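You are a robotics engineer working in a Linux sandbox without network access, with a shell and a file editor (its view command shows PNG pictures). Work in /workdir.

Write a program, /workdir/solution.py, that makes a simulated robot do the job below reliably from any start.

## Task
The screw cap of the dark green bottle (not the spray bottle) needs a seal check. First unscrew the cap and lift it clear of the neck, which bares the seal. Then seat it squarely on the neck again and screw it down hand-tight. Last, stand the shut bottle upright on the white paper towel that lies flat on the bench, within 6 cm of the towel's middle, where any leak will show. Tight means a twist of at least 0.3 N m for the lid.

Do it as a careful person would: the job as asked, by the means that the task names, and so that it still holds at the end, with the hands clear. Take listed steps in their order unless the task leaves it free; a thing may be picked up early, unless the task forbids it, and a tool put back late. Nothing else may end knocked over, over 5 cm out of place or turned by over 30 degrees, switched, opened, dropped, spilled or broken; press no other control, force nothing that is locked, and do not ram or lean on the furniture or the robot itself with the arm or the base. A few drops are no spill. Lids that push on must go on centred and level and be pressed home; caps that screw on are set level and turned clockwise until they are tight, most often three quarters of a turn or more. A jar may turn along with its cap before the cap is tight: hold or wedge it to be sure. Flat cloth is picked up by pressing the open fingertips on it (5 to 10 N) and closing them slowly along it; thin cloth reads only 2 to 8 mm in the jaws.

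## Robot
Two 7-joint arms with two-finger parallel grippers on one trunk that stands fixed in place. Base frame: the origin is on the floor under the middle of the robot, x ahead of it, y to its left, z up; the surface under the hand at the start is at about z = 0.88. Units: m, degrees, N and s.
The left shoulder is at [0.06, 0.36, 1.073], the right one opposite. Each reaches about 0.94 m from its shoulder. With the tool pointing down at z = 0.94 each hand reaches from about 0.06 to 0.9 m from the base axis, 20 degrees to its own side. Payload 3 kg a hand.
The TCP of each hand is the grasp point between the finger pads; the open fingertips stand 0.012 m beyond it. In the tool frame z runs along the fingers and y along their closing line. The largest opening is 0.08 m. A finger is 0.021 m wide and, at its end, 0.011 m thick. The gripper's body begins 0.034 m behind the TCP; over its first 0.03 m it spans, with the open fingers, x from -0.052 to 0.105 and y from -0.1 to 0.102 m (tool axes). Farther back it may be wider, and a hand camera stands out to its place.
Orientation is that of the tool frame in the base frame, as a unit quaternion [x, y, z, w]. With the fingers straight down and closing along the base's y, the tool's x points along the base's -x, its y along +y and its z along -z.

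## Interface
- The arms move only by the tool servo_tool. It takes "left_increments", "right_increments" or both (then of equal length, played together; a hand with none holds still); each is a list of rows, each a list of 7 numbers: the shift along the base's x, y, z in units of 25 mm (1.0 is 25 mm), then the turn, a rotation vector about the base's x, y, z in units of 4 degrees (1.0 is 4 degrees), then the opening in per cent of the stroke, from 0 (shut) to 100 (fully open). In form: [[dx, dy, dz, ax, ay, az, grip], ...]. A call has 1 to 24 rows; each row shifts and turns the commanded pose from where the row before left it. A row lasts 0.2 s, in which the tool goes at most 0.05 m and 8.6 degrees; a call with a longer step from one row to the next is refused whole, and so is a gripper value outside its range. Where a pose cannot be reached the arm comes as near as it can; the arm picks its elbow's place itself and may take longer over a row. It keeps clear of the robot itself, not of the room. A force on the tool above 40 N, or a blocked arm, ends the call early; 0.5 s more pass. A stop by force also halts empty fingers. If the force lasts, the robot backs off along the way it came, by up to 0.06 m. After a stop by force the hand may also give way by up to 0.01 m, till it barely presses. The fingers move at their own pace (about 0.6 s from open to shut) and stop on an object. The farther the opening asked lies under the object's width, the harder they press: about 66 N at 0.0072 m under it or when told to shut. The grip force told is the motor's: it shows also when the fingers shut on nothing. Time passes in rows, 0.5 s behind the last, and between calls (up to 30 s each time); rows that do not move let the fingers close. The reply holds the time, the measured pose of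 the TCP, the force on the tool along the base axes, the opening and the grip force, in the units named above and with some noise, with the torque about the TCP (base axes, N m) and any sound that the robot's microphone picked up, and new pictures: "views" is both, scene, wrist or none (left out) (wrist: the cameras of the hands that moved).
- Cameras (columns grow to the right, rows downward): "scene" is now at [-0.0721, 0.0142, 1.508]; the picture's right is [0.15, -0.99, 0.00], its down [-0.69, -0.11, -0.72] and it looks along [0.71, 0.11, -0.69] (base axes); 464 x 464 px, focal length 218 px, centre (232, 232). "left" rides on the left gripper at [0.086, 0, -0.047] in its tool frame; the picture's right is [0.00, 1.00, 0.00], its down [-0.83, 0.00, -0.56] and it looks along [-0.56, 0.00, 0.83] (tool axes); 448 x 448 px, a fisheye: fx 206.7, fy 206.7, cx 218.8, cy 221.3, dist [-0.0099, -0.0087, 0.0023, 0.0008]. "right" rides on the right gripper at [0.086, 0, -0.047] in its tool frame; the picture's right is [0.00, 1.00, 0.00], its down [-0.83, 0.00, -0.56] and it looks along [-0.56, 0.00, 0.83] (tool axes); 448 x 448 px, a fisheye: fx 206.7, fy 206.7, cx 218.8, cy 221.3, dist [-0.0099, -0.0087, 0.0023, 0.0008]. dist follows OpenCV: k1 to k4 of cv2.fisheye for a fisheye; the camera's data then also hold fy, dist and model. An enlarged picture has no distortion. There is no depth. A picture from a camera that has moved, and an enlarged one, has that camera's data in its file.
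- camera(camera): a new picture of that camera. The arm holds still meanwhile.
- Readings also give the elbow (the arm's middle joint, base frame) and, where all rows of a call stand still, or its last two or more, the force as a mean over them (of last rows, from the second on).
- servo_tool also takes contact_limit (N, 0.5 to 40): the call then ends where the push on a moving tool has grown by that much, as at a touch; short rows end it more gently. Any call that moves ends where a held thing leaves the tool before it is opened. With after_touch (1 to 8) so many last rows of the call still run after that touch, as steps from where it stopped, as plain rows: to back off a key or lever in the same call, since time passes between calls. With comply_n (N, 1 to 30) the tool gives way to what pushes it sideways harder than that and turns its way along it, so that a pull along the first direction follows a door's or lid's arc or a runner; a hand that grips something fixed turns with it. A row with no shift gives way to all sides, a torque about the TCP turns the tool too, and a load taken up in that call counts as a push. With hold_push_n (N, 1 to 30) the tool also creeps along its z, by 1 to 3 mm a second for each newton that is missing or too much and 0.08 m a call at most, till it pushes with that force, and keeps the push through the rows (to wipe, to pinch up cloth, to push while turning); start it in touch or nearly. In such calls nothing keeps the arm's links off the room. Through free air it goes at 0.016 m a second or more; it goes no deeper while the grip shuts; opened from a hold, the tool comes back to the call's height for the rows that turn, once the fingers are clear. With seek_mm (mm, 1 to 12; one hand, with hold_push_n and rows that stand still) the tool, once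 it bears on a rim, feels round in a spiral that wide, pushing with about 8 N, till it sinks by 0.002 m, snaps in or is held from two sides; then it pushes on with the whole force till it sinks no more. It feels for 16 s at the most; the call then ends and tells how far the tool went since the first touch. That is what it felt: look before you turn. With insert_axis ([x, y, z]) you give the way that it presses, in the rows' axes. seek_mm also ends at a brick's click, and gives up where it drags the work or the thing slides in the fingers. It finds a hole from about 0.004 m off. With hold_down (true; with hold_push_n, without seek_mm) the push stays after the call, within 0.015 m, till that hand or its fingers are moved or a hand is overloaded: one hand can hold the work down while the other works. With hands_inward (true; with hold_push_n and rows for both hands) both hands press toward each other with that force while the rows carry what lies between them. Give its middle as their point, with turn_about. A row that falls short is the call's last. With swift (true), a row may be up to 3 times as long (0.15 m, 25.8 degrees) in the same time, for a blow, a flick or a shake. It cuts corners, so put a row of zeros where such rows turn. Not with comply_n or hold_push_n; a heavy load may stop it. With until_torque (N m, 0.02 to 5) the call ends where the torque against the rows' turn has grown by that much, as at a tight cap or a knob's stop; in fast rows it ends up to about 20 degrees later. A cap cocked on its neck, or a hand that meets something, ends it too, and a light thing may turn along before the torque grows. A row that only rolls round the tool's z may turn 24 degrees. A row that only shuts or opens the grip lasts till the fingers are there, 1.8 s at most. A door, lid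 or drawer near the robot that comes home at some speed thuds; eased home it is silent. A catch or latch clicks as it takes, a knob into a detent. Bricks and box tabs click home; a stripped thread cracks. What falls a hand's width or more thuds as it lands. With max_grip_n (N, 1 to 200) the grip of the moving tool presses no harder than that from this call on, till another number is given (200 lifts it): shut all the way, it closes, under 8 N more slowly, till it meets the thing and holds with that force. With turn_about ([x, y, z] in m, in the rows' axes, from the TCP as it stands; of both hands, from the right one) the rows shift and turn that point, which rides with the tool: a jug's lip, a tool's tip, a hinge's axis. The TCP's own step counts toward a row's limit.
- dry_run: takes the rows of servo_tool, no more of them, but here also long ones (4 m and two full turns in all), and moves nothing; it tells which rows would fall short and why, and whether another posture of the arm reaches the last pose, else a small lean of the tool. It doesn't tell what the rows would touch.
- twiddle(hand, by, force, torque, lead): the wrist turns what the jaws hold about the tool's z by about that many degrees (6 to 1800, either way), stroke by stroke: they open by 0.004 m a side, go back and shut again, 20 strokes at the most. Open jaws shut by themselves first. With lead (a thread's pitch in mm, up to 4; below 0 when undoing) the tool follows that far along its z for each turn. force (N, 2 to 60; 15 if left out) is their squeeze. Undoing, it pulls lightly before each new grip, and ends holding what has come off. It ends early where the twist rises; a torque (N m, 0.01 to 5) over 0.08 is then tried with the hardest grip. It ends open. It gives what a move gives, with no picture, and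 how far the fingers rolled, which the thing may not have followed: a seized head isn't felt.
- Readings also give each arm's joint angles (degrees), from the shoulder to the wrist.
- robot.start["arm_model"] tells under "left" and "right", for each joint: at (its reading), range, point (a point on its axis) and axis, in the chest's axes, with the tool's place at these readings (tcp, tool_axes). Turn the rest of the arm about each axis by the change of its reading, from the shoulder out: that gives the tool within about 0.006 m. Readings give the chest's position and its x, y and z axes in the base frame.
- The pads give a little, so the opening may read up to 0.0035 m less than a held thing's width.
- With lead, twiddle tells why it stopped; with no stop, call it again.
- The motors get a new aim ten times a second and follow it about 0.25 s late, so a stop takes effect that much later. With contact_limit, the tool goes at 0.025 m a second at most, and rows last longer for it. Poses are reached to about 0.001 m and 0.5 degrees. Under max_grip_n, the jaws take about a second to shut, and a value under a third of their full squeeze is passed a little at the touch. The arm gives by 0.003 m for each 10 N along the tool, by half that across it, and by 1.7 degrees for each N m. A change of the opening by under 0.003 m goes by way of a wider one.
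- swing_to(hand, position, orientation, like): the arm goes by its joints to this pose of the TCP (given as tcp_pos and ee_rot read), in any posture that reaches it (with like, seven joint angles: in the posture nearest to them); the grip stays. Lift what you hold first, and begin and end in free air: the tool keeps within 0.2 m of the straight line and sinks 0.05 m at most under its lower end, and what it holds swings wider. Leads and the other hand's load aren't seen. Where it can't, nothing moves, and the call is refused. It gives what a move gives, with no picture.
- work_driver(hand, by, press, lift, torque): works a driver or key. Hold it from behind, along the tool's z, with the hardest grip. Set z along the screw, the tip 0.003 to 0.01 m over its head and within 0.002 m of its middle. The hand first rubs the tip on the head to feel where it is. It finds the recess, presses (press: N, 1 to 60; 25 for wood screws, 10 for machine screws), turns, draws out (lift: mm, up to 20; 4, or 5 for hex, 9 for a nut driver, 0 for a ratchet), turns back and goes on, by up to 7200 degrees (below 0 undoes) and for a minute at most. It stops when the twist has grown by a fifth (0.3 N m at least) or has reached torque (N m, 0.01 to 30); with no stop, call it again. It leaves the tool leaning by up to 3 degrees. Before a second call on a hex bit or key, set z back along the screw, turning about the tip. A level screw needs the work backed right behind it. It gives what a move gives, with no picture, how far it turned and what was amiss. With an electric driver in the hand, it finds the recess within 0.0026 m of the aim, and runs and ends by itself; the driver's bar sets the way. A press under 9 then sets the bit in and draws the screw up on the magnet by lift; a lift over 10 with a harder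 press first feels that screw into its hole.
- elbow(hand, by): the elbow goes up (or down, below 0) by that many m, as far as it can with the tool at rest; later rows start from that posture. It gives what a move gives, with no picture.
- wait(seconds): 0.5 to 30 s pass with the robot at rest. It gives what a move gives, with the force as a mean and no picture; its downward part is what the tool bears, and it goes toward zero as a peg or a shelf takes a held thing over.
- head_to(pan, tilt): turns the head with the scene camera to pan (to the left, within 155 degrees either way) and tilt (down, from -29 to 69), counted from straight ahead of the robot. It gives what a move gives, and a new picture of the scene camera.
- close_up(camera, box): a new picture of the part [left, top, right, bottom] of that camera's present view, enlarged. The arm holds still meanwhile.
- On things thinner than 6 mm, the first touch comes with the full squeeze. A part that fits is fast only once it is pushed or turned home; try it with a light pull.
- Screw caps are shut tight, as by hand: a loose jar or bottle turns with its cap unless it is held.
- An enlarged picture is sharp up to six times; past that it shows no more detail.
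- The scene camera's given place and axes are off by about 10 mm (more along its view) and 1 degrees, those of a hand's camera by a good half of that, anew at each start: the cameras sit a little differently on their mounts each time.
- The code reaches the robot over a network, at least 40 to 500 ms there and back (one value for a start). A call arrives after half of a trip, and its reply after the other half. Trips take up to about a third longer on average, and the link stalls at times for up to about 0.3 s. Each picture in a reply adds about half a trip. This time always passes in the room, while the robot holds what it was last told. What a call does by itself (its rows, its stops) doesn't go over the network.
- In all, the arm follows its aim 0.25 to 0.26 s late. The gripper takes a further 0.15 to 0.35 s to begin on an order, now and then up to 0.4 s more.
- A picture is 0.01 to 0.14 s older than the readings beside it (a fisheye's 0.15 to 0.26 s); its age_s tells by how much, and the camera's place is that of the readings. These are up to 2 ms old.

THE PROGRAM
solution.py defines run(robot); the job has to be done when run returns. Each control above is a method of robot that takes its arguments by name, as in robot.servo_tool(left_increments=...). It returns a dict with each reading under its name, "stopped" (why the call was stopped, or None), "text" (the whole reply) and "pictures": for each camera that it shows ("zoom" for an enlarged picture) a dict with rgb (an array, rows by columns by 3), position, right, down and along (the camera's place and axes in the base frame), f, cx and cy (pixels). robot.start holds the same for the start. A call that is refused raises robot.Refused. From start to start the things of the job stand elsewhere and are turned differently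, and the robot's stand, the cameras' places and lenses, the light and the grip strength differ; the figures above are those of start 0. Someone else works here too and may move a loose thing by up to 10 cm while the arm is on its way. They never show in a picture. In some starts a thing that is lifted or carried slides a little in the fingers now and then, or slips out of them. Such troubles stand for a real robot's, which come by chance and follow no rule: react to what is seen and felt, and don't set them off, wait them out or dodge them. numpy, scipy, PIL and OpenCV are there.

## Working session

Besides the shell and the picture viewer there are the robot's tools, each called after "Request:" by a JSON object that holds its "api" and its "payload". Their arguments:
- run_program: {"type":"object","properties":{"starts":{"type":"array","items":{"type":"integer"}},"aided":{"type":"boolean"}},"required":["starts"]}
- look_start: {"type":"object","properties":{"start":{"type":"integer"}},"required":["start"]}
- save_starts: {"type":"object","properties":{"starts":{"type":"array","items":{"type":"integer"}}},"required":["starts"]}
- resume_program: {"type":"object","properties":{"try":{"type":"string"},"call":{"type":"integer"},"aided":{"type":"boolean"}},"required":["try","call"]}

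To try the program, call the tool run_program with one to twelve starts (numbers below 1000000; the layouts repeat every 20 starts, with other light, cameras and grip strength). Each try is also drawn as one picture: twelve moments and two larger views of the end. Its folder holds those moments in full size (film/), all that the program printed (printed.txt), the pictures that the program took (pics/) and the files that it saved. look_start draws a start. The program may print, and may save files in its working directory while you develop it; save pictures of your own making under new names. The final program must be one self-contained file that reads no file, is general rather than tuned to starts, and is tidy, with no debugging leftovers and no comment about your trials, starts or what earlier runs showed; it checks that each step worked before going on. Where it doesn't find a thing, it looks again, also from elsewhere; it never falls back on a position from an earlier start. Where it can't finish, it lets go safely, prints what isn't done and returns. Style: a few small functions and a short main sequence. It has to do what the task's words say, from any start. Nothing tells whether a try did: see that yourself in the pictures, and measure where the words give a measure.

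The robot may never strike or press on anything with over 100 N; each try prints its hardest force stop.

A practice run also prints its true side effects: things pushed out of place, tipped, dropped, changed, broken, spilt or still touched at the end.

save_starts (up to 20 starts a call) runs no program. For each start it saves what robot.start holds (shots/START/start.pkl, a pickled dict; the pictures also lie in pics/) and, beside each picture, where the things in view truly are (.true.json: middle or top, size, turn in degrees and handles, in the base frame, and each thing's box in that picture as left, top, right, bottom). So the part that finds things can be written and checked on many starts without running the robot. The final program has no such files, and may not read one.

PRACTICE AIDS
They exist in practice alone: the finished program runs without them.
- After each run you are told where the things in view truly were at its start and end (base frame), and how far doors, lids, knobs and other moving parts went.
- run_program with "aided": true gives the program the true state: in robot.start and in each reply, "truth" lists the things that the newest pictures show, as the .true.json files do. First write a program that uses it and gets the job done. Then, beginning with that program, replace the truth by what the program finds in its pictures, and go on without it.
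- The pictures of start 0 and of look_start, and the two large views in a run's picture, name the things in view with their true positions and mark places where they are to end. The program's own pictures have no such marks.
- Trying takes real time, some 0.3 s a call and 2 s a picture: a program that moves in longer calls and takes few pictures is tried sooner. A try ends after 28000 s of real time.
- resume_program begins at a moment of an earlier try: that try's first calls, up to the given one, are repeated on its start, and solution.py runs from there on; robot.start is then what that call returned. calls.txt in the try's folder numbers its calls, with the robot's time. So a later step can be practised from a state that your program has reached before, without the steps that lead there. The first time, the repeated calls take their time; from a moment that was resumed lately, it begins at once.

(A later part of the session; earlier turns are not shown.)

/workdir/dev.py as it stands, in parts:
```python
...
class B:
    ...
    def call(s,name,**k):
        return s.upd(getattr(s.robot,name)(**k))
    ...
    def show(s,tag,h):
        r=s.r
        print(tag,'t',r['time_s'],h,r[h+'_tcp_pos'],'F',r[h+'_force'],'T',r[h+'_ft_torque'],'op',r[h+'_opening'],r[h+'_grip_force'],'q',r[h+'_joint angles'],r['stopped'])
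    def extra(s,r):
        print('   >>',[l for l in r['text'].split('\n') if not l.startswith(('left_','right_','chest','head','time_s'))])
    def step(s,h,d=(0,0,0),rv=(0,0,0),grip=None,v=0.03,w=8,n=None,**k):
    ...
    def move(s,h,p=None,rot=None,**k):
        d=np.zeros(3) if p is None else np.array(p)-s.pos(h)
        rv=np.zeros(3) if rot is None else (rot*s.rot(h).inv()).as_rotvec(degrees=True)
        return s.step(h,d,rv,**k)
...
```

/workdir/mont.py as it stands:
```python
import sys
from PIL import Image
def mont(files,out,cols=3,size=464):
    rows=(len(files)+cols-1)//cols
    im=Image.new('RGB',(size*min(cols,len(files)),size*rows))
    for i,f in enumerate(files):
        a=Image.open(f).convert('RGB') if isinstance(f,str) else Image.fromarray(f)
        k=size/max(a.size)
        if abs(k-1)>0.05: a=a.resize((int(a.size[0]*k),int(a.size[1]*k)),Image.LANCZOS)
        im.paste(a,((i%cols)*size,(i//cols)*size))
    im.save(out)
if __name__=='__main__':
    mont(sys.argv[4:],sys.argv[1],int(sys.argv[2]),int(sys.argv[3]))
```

View /workdir/pics/a.png

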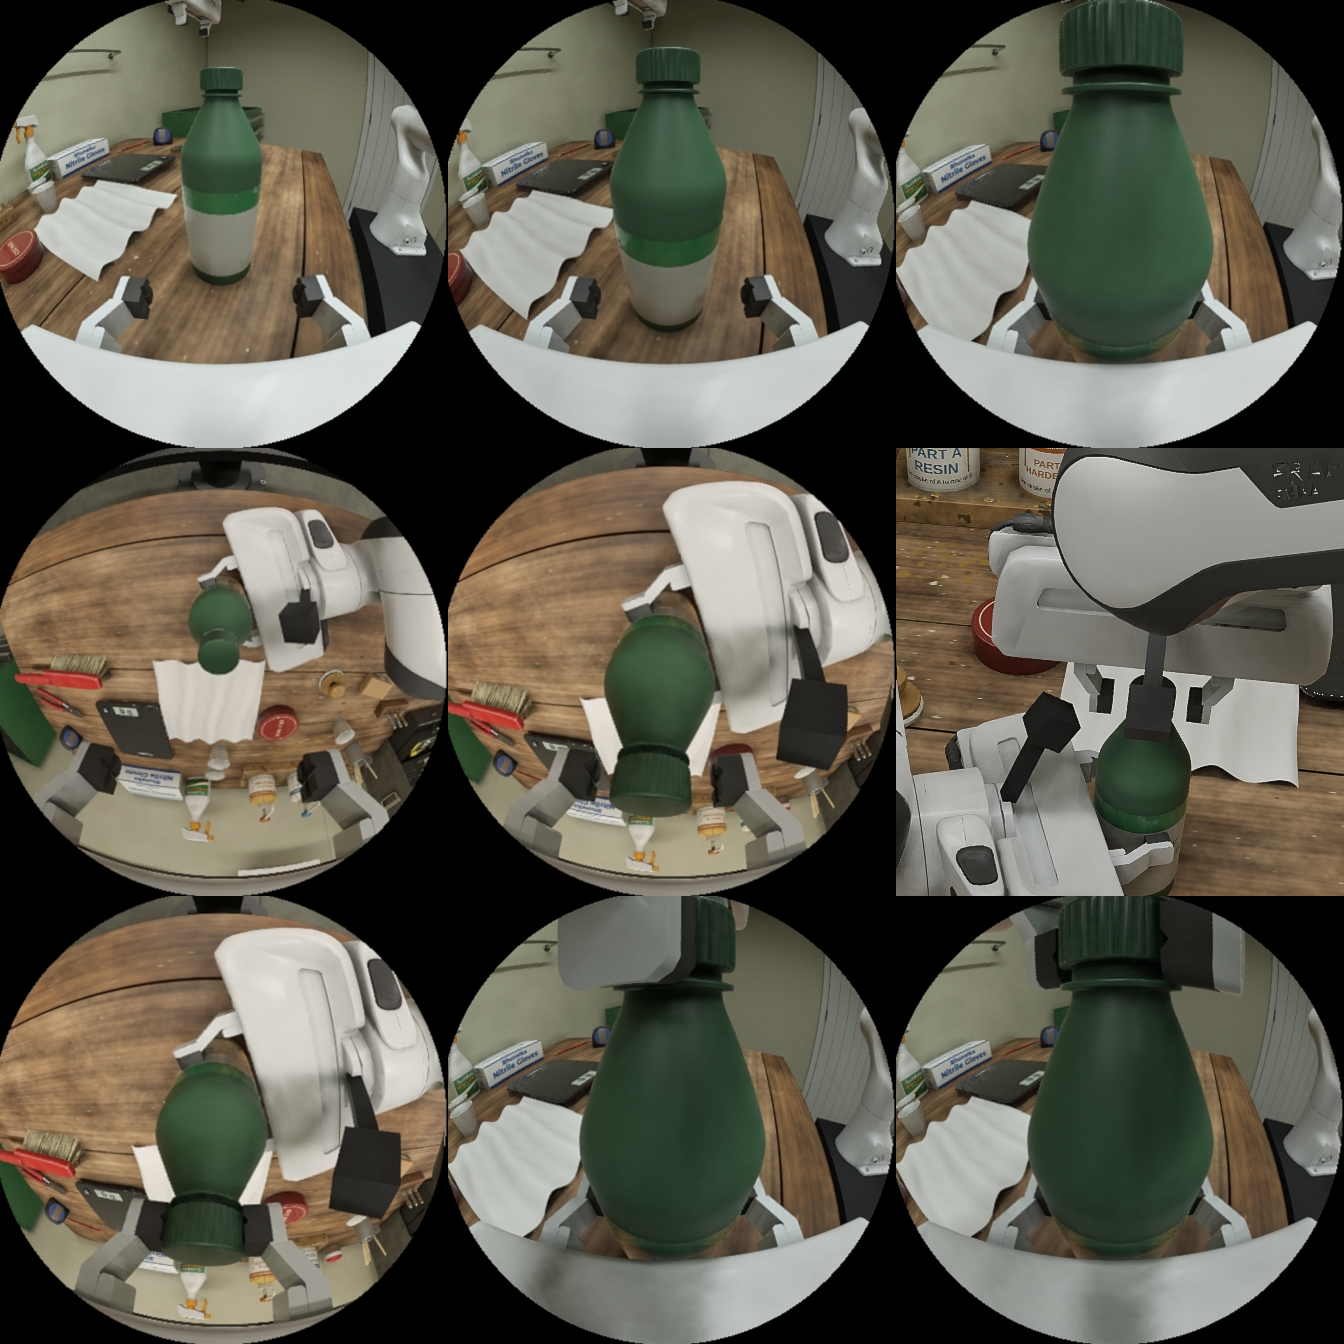

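```bash
cd /workdir; cat > solution.py <<'EOF'
import sys; sys.path.insert(0,'/workdir')
from dev import *
def run(robot):
    b=B(robot); b.grip['left']=0
    b.step('right',d=[0,0,0.002],grip=50)
    b.show('start','right')
    for i in range(8):
        r=b.call('twiddle',hand='right',by=-180,force=40,lead=-3,torque=1.0); b.show('tw','right'); b.show('  ','left'); b.extra(r)
        b.call('camera',camera='left'); print(b.truth['lid'])
        if b.r['right_grip_force']>5: break
    b.grip['right']=0
    for i in range(3):
        r=b.step('right',d=[0,0,0.012],v=0.004,contact_limit=8,views='wrist'); b.show('up','right'); b.extra(r)
        b.call('camera',camera='left'); print(b.truth['lid'])
EOF
```

```text
(no output)
```

Request:
{"api": "resume_program", "payload": {"try": "003_start0", "call": 7, "aided": true}}

```text
start 0: the program ran to its end; ended at 58 s after 11 calls; force stops 0; side effects: cleaner bottle is still touched; cleaner bottle/cap is still touched; picture: runs/004_start0/film.png
truly, at the start (base frame, m): green cleaner bottle middle [0.469, 0.013, 0.971], turned -45.0 degrees; paper towel middle [0.702, -0.011, 0.886]; hand brush middle [0.6, -0.35, 0.919], turned 88.0 degrees; lid middle [0.469, 0.013, 1.058], turned -45.0 degrees; kitchen scale tare button middle [0.714, -0.255, 0.899], slid to -0.0 (shut 0.0, open 0.002); kitchen scale middle [0.8, -0.2, 0.889], turned -90.0 degrees; pliers middle [0.737, -0.442, 0.888], turned 70.0 degrees; felt buffing pad middle [0.63, 0.24, 0.902], turned 0.0 degrees
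truly, at the end (base frame, m): green cleaner bottle middle [0.47, 0.013, 0.972], turned -45.0 degrees; paper towel middle [0.702, -0.011, 0.886]; lid middle [0.469, 0.013, 1.102], turned -45.0 degrees; felt buffing pad middle [0.63, 0.24, 0.902], turned 0.0 degrees; wax tin lid middle [0.74, 0.14, 0.905], turned 0.0 degrees; tin of cue wax middle [0.74, 0.14, 0.892], turned 0.0 degrees; hand brush middle [0.6, -0.35, 0.919], turned 88.0 degrees; mixing cup middle [0.86, 0.01, 0.905], turned 0.0 degrees; kitchen scale middle [0.8, -0.2, 0.889], turned -90.0 degrees; cork sanding block middle [0.64, 0.37, 0.893], turned 75.0 degrees; mixing cup middle [0.77, 0.32, 0.905], turned 0.0 degrees
truly, parts that move: kitchen scale tare button slides from 0 (shut) to 2 (open) mm: -0 at the start, -0 to -0 on the way, -0 at the end
start t 18.4 right [0.4702, 0.0136, 1.0602] F [-0.5, -0.4, 0.0] T [0.03, -0.01, 0.0] op 0.04 0.1 q [21.6, 1.9, 20.9, 118.0, -0.9, 60.2, 43.0] None
tw t 30.7 right [0.4701, 0.0135, 1.0621] F [-0.4, -0.2, -0.1] T [-0.01, 0.0, 0.03] op 0.0449 0.1 q [18.9, 1.9, 23.6, 117.7, -0.9, 60.6, -137.0] None
   t 30.7 left [0.47, 0.0136, 0.9546] F [-0.3, -0.5, 0.7] T [0.0, -0.01, -0.01] op 0.0619 65.7 q [9.7, 11.1, 16.7, 147.7, 133.4, 71.9, 13.3] None
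   >> ['fingers rolled: -180.0', 'strokes: 2']
{'name': 'lid', 'centre': [0.47, 0.013, 1.061], 'size': [0.03, 0.03, 0.016], 'yaw': 135.0, 'tilt': 0, 'foot_top_z': [1.052, 1.069]}
tw t 49.7 right [0.4699, 0.0136, 1.0679] F [0.9, 0.1, -0.7] T [-0.03, 0.02, 0.01] op 0.0288 37.0 q [19.0, 1.5, 23.6, 117.4, -1.1, 61.3, -136.6] it has come off its thread and is still held
   t 49.7 left [0.47, 0.0136, 0.9546] F [0.3, -0.4, -0.9] T [0.04, -0.01, 0.01] op 0.0619 65.4 q [9.7, 11.1, 16.8, 147.7, 133.4, 71.9, 13.3] it has come off its thread and is still held
   >> ['fingers rolled: -180.0', 'strokes: 2', 'stopped: it has come off its thread and is still held']
{'name': 'lid', 'centre': [0.47, 0.014, 1.066], 'size': [0.03, 0.03, 0.016], 'yaw': -45.0, 'tilt': 0, 'foot_top_z': [1.058, 1.074]}
up t 51.8 right [0.4694, 0.0132, 1.0805] F [0.2, 0.1, -0.9] T [0.01, 0.03, 0.03] op 0.0282 64.4 q [19.0, 0.8, 23.6, 116.3, -0.8, 63.0, -136.8] None
   >> ["right joints allow a turn about the tool's z of: [250.0, -70.0]"]
{'name': 'lid', 'centre': [0.469, 0.014, 1.079], 'size': [0.03, 0.03, 0.016], 'yaw': -45.0, 'tilt': 0, 'foot_top_z': [1.07, 1.087]}
up t 54.2 right [0.47, 0.0136, 1.0923] F [0.0, -0.7, -0.6] T [-0.02, 0.0, -0.03] op 0.0282 64.0 q [19.0, 0.3, 23.5, 115.0, -0.5, 64.7, -137.0] None
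   >> ["right joints allow a turn about the tool's z of: [250.0, -70.0]"]
{'name': 'lid', 'centre': [0.47, 0.014, 1.09], 'size': [0.03, 0.03, 0.016], 'yaw': -45.0, 'tilt': 0, 'foot_top_z': [1.082, 1.099]}
up t 56.5 right [0.4696, 0.0133, 1.1045] F [0.2, 0.5, -0.6] T [-0.01, 0.04, 0.0] op 0.0282 64.6 q [18.9, -0.3, 23.5, 113.8, -0.3, 66.3, -137.2] None
   >> ["right joints allow a turn about the tool's z of: [250.0, -70.0]"]
{'name': 'lid', 'centre': [0.469, 0.013, 1.102], 'size': [0.03, 0.03, 0.016], 'yaw': -45.0, 'tilt': 0, 'foot_top_z': [1.094, 1.11]}
```

```bash
cd /workdir; cat runs/004_start0/calls.txt | tail -12; cat > solution.py <<'EOF'
import sys; sys.path.insert(0,'/workdir')
from dev import *
def run(robot):
    b=B(robot); b.grip['left']=0; b.grip['right']=0
    b.call('camera',camera='right')
    b.move('right',[0.47,0.0136,1.075],v=0.01); b.show('near','right')
    r=b.step('right',d=[0,0,-0.02],v=0.002,contact_limit=4,views='wrist'); b.show('touch','right'); b.extra(r)
    b.call('camera',camera='left'); print(b.truth['lid'])
    for i in range(14):
        r=b.step('right',rv=[0,0,-30 if i<6 else -15],w=5,hold_push_n=5,until_torque=0.6); b.show('turn','right'); b.extra(r)
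        if i%3==2 or r['stopped']: b.call('camera',camera='left'); print(b.truth['lid'])
        if r['stopped']: break
EOF
```

```text
7 16.4 s servo_tool
8 18.4 s servo_tool
9 30.7 s twiddle
10 31.2 s camera
11 49.7 s twiddle
12 50.1 s camera
13 51.8 s servo_tool
14 52.5 s camera
15 54.2 s servo_tool
16 54.8 s camera
17 56.5 s servo_tool
18 57.2 s camera
```

Request:
{"api": "resume_program", "payload": {"try": "004_start0", "call": 18, "aided": true}}

```text
start 0: the program ran to its end; ended at 89 s after 22 calls; force stops 0; side effects: cleaner bottle is still touched; cleaner bottle/cap is still touched; picture: runs/005_start0/film.png
truly, at the start (base frame, m): green cleaner bottle middle [0.469, 0.013, 0.971], turned -45.0 degrees; paper towel middle [0.702, -0.011, 0.886]; hand brush middle [0.6, -0.35, 0.919], turned 88.0 degrees; lid middle [0.469, 0.013, 1.058], turned -45.0 degrees; kitchen scale tare button middle [0.714, -0.255, 0.899], slid to -0.0 (shut 0.0, open 0.002); kitchen scale middle [0.8, -0.2, 0.889], turned -90.0 degrees; pliers middle [0.737, -0.442, 0.888], turned 70.0 degrees; felt buffing pad middle [0.63, 0.24, 0.902], turned 0.0 degrees
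truly, at the end (base frame, m): green cleaner bottle middle [0.47, 0.014, 0.971], turned -46.0 degrees; paper towel middle [0.702, -0.011, 0.886]; lid middle [0.47, 0.014, 1.059], turned 59.0 degrees; felt buffing pad middle [0.63, 0.24, 0.902], turned 0.0 degrees; wax tin lid middle [0.74, 0.14, 0.905], turned 0.0 degrees; tin of cue wax middle [0.74, 0.14, 0.892], turned 0.0 degrees; hand brush middle [0.6, -0.35, 0.919], turned 88.0 degrees; mixing cup middle [0.86, 0.01, 0.905], turned 0.0 degrees; kitchen scale middle [0.8, -0.2, 0.889], turned -90.0 degrees; cork sanding block middle [0.64, 0.37, 0.893], turned 75.0 degrees; mixing cup middle [0.77, 0.32, 0.905], turned 0.0 degrees
truly, parts that move: kitchen scale tare button slides from 0 (shut) to 2 (open) mm: -0 at the start, -0 to -0 on the way, -0 at the end
]}
turn t 77.7 right [0.4701, 0.0133, 1.0613] F [1.0, -1.2, 5.3] T [-0.03, 0.01, 0.02] op 0.0284 63.8 q [22.2, 1.8, 20.3, 118.0, -0.7, 60.3, 58.0] None
   >> ["right joints allow a turn about the tool's z of: [60.0, -260.0]"]
turn t 79.3 right [0.4703, 0.0132, 1.0612] F [0.1, -0.4, 4.0] T [-0.03, 0.05, 0.0] op 0.0284 64.2 q [22.4, 1.8, 20.1, 118.0, -0.7, 60.2, 72.8] None
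   >> ["right joints allow a turn about the tool's z of: [40.0, -280.0]"]
turn t 81.0 right [0.4703, 0.0131, 1.061] F [0.3, -0.4, 3.9] T [0.02, 0.04, 0.04] op 0.0284 63.9 q [22.6, 1.8, 19.9, 118.0, -0.7, 60.1, 87.6] None
   >> ["right joints allow a turn about the tool's z of: [30.0, -290.0]"]
{'name': 'lid', 'centre': [0.47, 0.013, 1.059], 'size': [0.03, 0.03, 0.016], 'yaw': 90.0, 'tilt': 0, 'foot_top_z': [1.051, 1.067]}
turn t 83.1 right [0.4703, 0.0131, 1.0608] F [-0.6, 0.0, 6.2] T [-0.06, 0.04, 0.0] op 0.0284 64.0 q [22.8, 1.8, 19.7, 118.0, -0.7, 60.1, 103.0] None
   >> ["right joints allow a turn about the tool's z of: [10.0, -310.0]"]
turn t 84.7 right [0.4703, 0.0133, 1.0605] F [-1.1, -0.5, 5.7] T [-0.01, 0.05, 0.22] op 0.0284 64.0 q [23.0, 1.8, 19.4, 118.0, -0.8, 60.2, 117.3] None
   >> ["right joints allow a turn about the tool's z of: [0.0, -320.0]"]
turn t 85.8 right [0.4703, 0.0133, 1.0605] F [0.1, -1.3, 3.9] T [0.0, 0.04, 0.25] op 0.0284 64.4 q [23.1, 1.8, 19.4, 118.0, -0.8, 60.2, 118.3] None
   >> ['right hand out of reach, approached as far as the arm can: row 1 (row 1: joint 7 at its end (1 is at the shoulder); short by 0.0 m and 4.0 degrees)', "right joints allow a turn about the tool's z of: [0.0, -320.0]"]
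{'name': 'lid', 'centre': [0.47, 0.014, 1.059], 'size': [0.03, 0.03, 0.016], 'yaw': 59.0, 'tilt': 0, 'foot_top_z': [1.051, 1.067]}
turn t 87.7 right [0.4703, 0.0133, 1.0605] F [-0.3, -1.0, 4.5] T [-0.03, 0.01, 0.26] op 0.0284 64.6 q [23.1, 1.8, 19.4, 118.0, -0.8, 60.2, 118.3] None
   >> ['right hand out of reach, approached as far as the arm can: row 1 (row 1: joint 7 at its end (1 is at the shoulder); short by 0.0 m and 5.0 degrees)', "right joints allow a turn about the tool's z of: [0.0, -320.0]"]
turn t 88.8 right [0.4703, 0.0133, 1.0605] F [-0.9, -1.0, 4.4] T [-0.01, 0.05, 0.28] op 0.0284 63.7 q [23.1, 1.8, 19.4, 118.0, -0.8, 60.2, 118.3] None
   >> ['right hand out of reach, approached as far as the arm can: row 1 (row 1: joint 7 at its end (1 is at the shoulder); short by 0.0 m and 5.0 degrees)', "right joints allow a turn about the tool's z of: [0.0, -320.0]"]
```

```bash
cd /workdir; grep -v ">>" runs/005_start0/printed.txt | cut -c1-200 | head -14; cd runs/005_start0/pics; ls *.png | tr '\n' ' '; cd ../../004_start0/pics;  ls *.png | tr '\n' ' '
```

```text
near t 58.7 right [0.4694, 0.0135, 1.0749] F [0.5, -0.4, -0.4] T [-0.01, 0.01, -0.01] op 0.0284 63.9 q [19.2, 1.1, 23.4, 116.8, -0.7, 62.2, -137.0] None
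touch t 61.2 right [0.4698, 0.0133, 1.0633] F [0.0, -0.3, 0.2] T [-0.01, 0.01, 0.01] op 0.0284 64.5 q [19.2, 1.7, 23.4, 117.8, -1.0, 60.6, -136.8] stopped in row 8 (right hand): the force on the tool 
{'name': 'lid', 'centre': [0.47, 0.013, 1.062], 'size': [0.03, 0.03, 0.016], 'yaw': -45.0, 'tilt': 0, 'foot_top_z': [1.053, 1.07]}
turn t 64.2 right [0.4698, 0.0139, 1.0633] F [-1.3, -1.0, 6.5] T [-0.05, 0.05, -0.02] op 0.0284 64.5 q [19.7, 1.9, 23.0, 117.6, -1.2, 60.8, -106.8] None
turn t 66.3 right [0.4699, 0.0138, 1.0629] F [-0.8, -1.7, 6.3] T [-0.06, 0.09, -0.03] op 0.0284 64.5 q [20.1, 1.9, 22.5, 117.6, -1.0, 60.7, -77.1] None
turn t 68.4 right [0.4703, 0.0138, 1.0624] F [-1.2, -1.2, 6.6] T [-0.1, 0.11, 0.01] op 0.0284 64.2 q [20.6, 2.0, 22.0, 117.6, -0.9, 60.7, -47.0] None
{'name': 'lid', 'centre': [0.47, 0.014, 1.06], 'size': [0.03, 0.03, 0.016], 'yaw': -135.0, 'tilt': 0, 'foot_top_z': [1.052, 1.068]}
turn t 71.2 right [0.4699, 0.0138, 1.0621] F [0.2, -0.4, 2.8] T [-0.02, -0.02, 0.02] op 0.0284 64.7 q [21.0, 1.9, 21.5, 117.7, -0.9, 60.6, -17.2] None
turn t 73.5 right [0.4703, 0.0141, 1.0617] F [0.0, -1.8, 6.0] T [-0.08, 0.09, 0.04] op 0.0284 64.6 q [21.5, 2.0, 21.0, 117.7, -0.9, 60.5, 12.8] None
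turn t 75.6 right [0.4699, 0.0136, 1.0614] F [1.5, -0.5, 4.4] T [-0.03, -0.09, 0.03] op 0.0284 63.9 q [22.0, 1.8, 20.5, 117.9, -0.7, 60.3, 42.9] None
{'name': 'lid', 'centre': [0.47, 0.014, 1.059], 'size': [0.03, 0.03, 0.016], 'yaw': 135.0, 'tilt': 0, 'foot_top_z': [1.051, 1.068]}
turn t 77.7 right [0.4701, 0.0133, 1.0613] F [1.0, -1.2, 5.3] T [-0.03, 0.01, 0.02] op 0.0284 63.8 q [22.2, 1.8, 20.3, 118.0, -0.7, 60.3, 58.0] None
turn t 79.3 right [0.4703, 0.0132, 1.0612] F [0.1, -0.4, 4.0] T [-0.03, 0.05, 0.0] op 0.0284 64.2 q [22.4, 1.8, 20.1, 118.0, -0.7, 60.2, 72.8] None
turn t 81.0 right [0.4703, 0.0131, 1.061] F [0.3, -0.4, 3.9] T [0.02, 0.04, 0.04] op 0.0284 63.9 q [22.6, 1.8, 19.9, 118.0, -0.7, 60.1, 87.6] None
026_left.png 027_right.png 029_right.png 031_left.png 036_left.png 041_left.png 046_left.png 050_left.png 010_right.png 010_scene.png 014_left.png 017_left.png 018_right.png 019_left.png 020_right.png 021_left.png 022_right.png 024_left.png 
```

```bash
cd /workdir/runs; python3 /workdir/mont.py /workdir/pics/a.png 3 448 004_start0/pics/018_right.png 004_start0/pics/020_right.png 004_start0/pics/022_right.png 004_start0/pics/017_left.png 004_start0/pics/019_left.png 004_start0/pics/024_left.png
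```

```text
(no output)
```

View /workdir/pics/a.png

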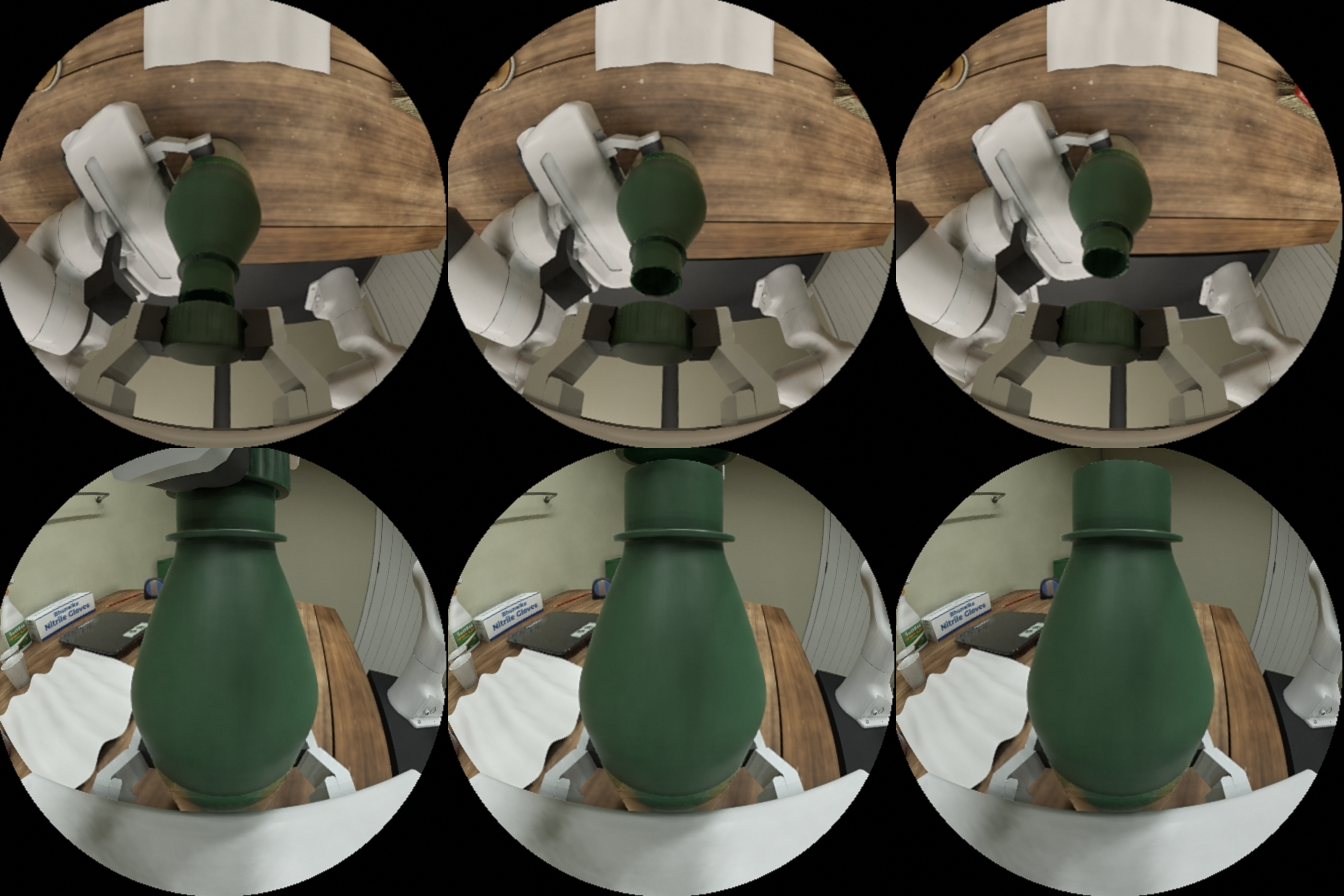

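```bash
cd /workdir; cat > vis.py <<'EOF'
import json, numpy as np, cv2
from PIL import Image
def load(path):
    d=json.load(open(path.replace('.png','.json')))
    d={k:(np.array(v) if isinstance(v,list) else v) for k,v in d.items()}
    d['rgb']=np.array(Image.open(path).convert('RGB')); return d
def project(c,P):
    d=(np.asarray(P)-c['position'])@np.array([c['right'],c['down'],c['along']]).T
    x,y,z=d[...,0],d[...,1],d[...,2]
    if c.get('model')=='fisheye':
        r=np.hypot(x,y)+1e-12; t=np.arctan2(r,z); k=c['dist']
        s=t*(1+k[0]*t**2+k[1]*t**4+k[2]*t**6+k[3]*t**8)/r
    else: s=1/np.maximum(z,1e-6)
    return np.stack([c['cx']+c['f']*s*x,c['cy']+c.get('fy',c['f'])*s*y],-1)
EOF
python3 - <<'EOF'
from vis import *
out=[]
for f in ['002_left','004_left']:
    c=load(f'runs/003_start0/pics/{f}.png')
    p=np.array([0.4695,0.0135,0.88]); side=np.array([-0.94,-0.342,0])
    hs=np.arange(0.2,-0.02,-0.00025); rs=np.arange(-0.05,0.05,0.00025)
    P=p+rs[None,:,None]*side+hs[:,None,None]*np.array([0,0,1])
    uv=project(c,P).astype(np.float32)
    im=cv2.remap(c['rgb'],uv[...,0],uv[...,1],cv2.INTER_CUBIC)
    for h in np.arange(0,0.2,0.01):
        y=int((0.2-h)/0.00025); cv2.line(im,(0,y),(25,y),(255,255,0),1); cv2.putText(im,'%d'%round(h*1000),(0,y-2),0,0.4,(255,255,0))
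    for r in np.arange(-0.04,0.041,0.01):
        x=int((r+0.05)/0.00025); cv2.line(im,(x,0),(x,15),(255,255,0),1)
    out.append(im)
Image.fromarray(np.hstack(out)).save('pics/a.png')
EOF
```

```text
(no output)
```

View /workdir/pics/a.png

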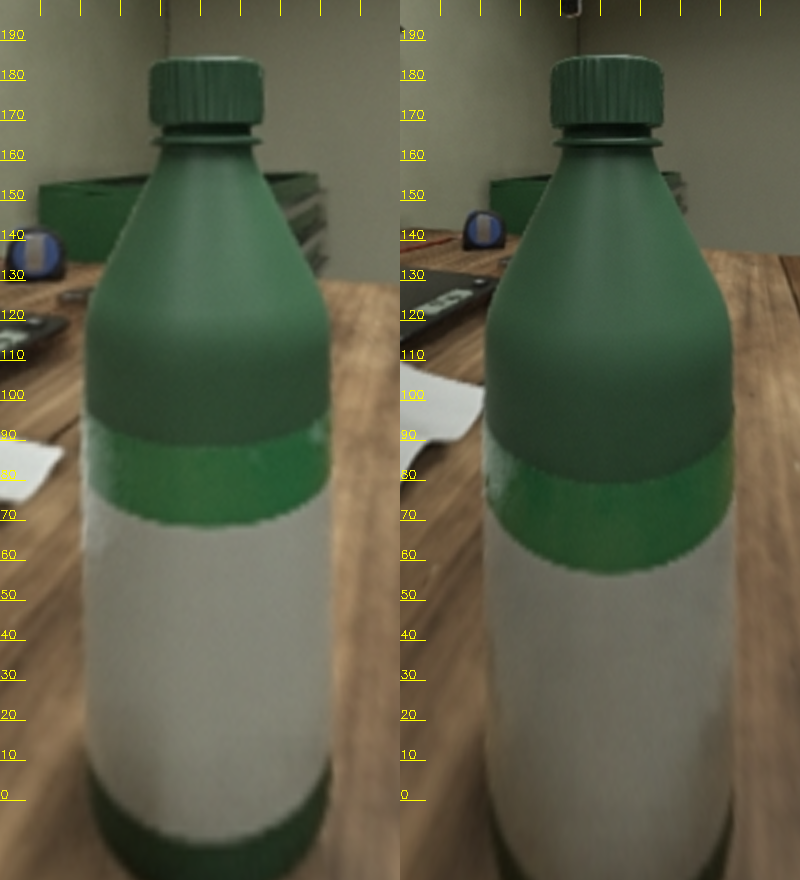

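Request:
{"api": "save_starts", "payload": {"starts": [20,21,22,23,24,25,26,27,28,29,30,31,32,33,34,35,36,37,38,39]}}

```text
shots/20: start.pkl, pics/000_scene.true.json, pics/000_right.true.json, pics/000_left.true.json
shots/21: start.pkl, pics/000_scene.true.json, pics/000_right.true.json, pics/000_left.true.json
shots/22: start.pkl, pics/000_scene.true.json, pics/000_right.true.json, pics/000_left.true.json
shots/23: start.pkl, pics/000_scene.true.json, pics/000_right.true.json, pics/000_left.true.json
shots/24: start.pkl, pics/000_scene.true.json, pics/000_right.true.json, pics/000_left.true.json
shots/25: start.pkl, pics/000_scene.true.json, pics/000_right.true.json, pics/000_left.true.json
shots/26: start.pkl, pics/000_scene.true.json, pics/000_right.true.json, pics/000_left.true.json
shots/27: start.pkl, pics/000_scene.true.json, pics/000_right.true.json, pics/000_left.true.json
shots/28: start.pkl, pics/000_scene.true.json, pics/000_right.true.json, pics/000_left.true.json
shots/29: start.pkl, pics/000_scene.true.json, pics/000_right.true.json, pics/000_left.true.json
shots/30: start.pkl, pics/000_scene.true.json, pics/000_right.true.json, pics/000_left.true.json
shots/31: start.pkl, pics/000_scene.true.json, pics/000_right.true.json, pics/000_left.true.json
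shots/32: start.pkl, pics/000_scene.true.json, pics/000_right.true.json, pics/000_left.true.json
shots/33: start.pkl, pics/000_scene.true.json, pics/000_right.true.json, pics/000_left.true.json
shots/34: start.pkl, pics/000_scene.true.json, pics/000_right.true.json, pics/000_left.true.json
shots/35: start.pkl, pics/000_scene.true.json, pics/000_right.true.json, pics/000_left.true.json
shots/36: start.pkl, pics/000_scene.true.json, pics/000_right.true.json, pics/000_left.true.json
shots/37: start.pkl, pics/000_scene.true.json, pics/000_right.true.json, pics/000_left.true.json
shots/38: start.pkl, pics/000_scene.true.json, pics/000_right.true.json, pics/000_left.true.json
shots/39: start.pkl, pics/000_scene.true.json, pics/000_right.true.json, pics/000_left.true.json
```

```bash
cd /workdir; cat >> vis.py <<'EOF'
import pickle
def shot(s):
    d=pickle.load(open(f'/workdir/shots/{s}/start.pkl','rb')); th={}
    for c in ('scene','left','right'):
        for t in json.load(open(f'/workdir/shots/{s}/pics/000_{c}.true.json'))['things']: th.setdefault(t['name'],t)
    return d,th
EOF
python3 - <<'EOF'
from vis import *
tiles=[];gt=[]
for s in range(40):
    d,th=shot(s); p=np.array(th['green cleaner bottle']['centre']); p[2]=1.0
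    row=[]
    for cam in ('scene','left','right'):
        c=d['pictures'][cam]; u,v=project(c,p); 
        m=22 if cam=='scene' else 45
        t=cv2.getRectSubPix(c['rgb'],(2*m,2*m),(float(u),float(v))); t=cv2.resize(t,(110,110),interpolation=cv2.INTER_CUBIC); row.append(t)
    tiles.append(np.hstack(row))
im=np.vstack([np.hstack(tiles[i*4:i*4+4]) for i in range(10)])
Image.fromarray(im).save('pics/a.png')
f=im.astype(np.float32); r,g,b=f[...,0],f[...,1],f[...,2]
G=np.minimum(g-r,2*(g-b))/(g+20)
Image.fromarray(np.clip(G/0.3*255,0,255).astype(np.uint8)).save('pics/b.png')
EOF
```

```text
(no output)
```

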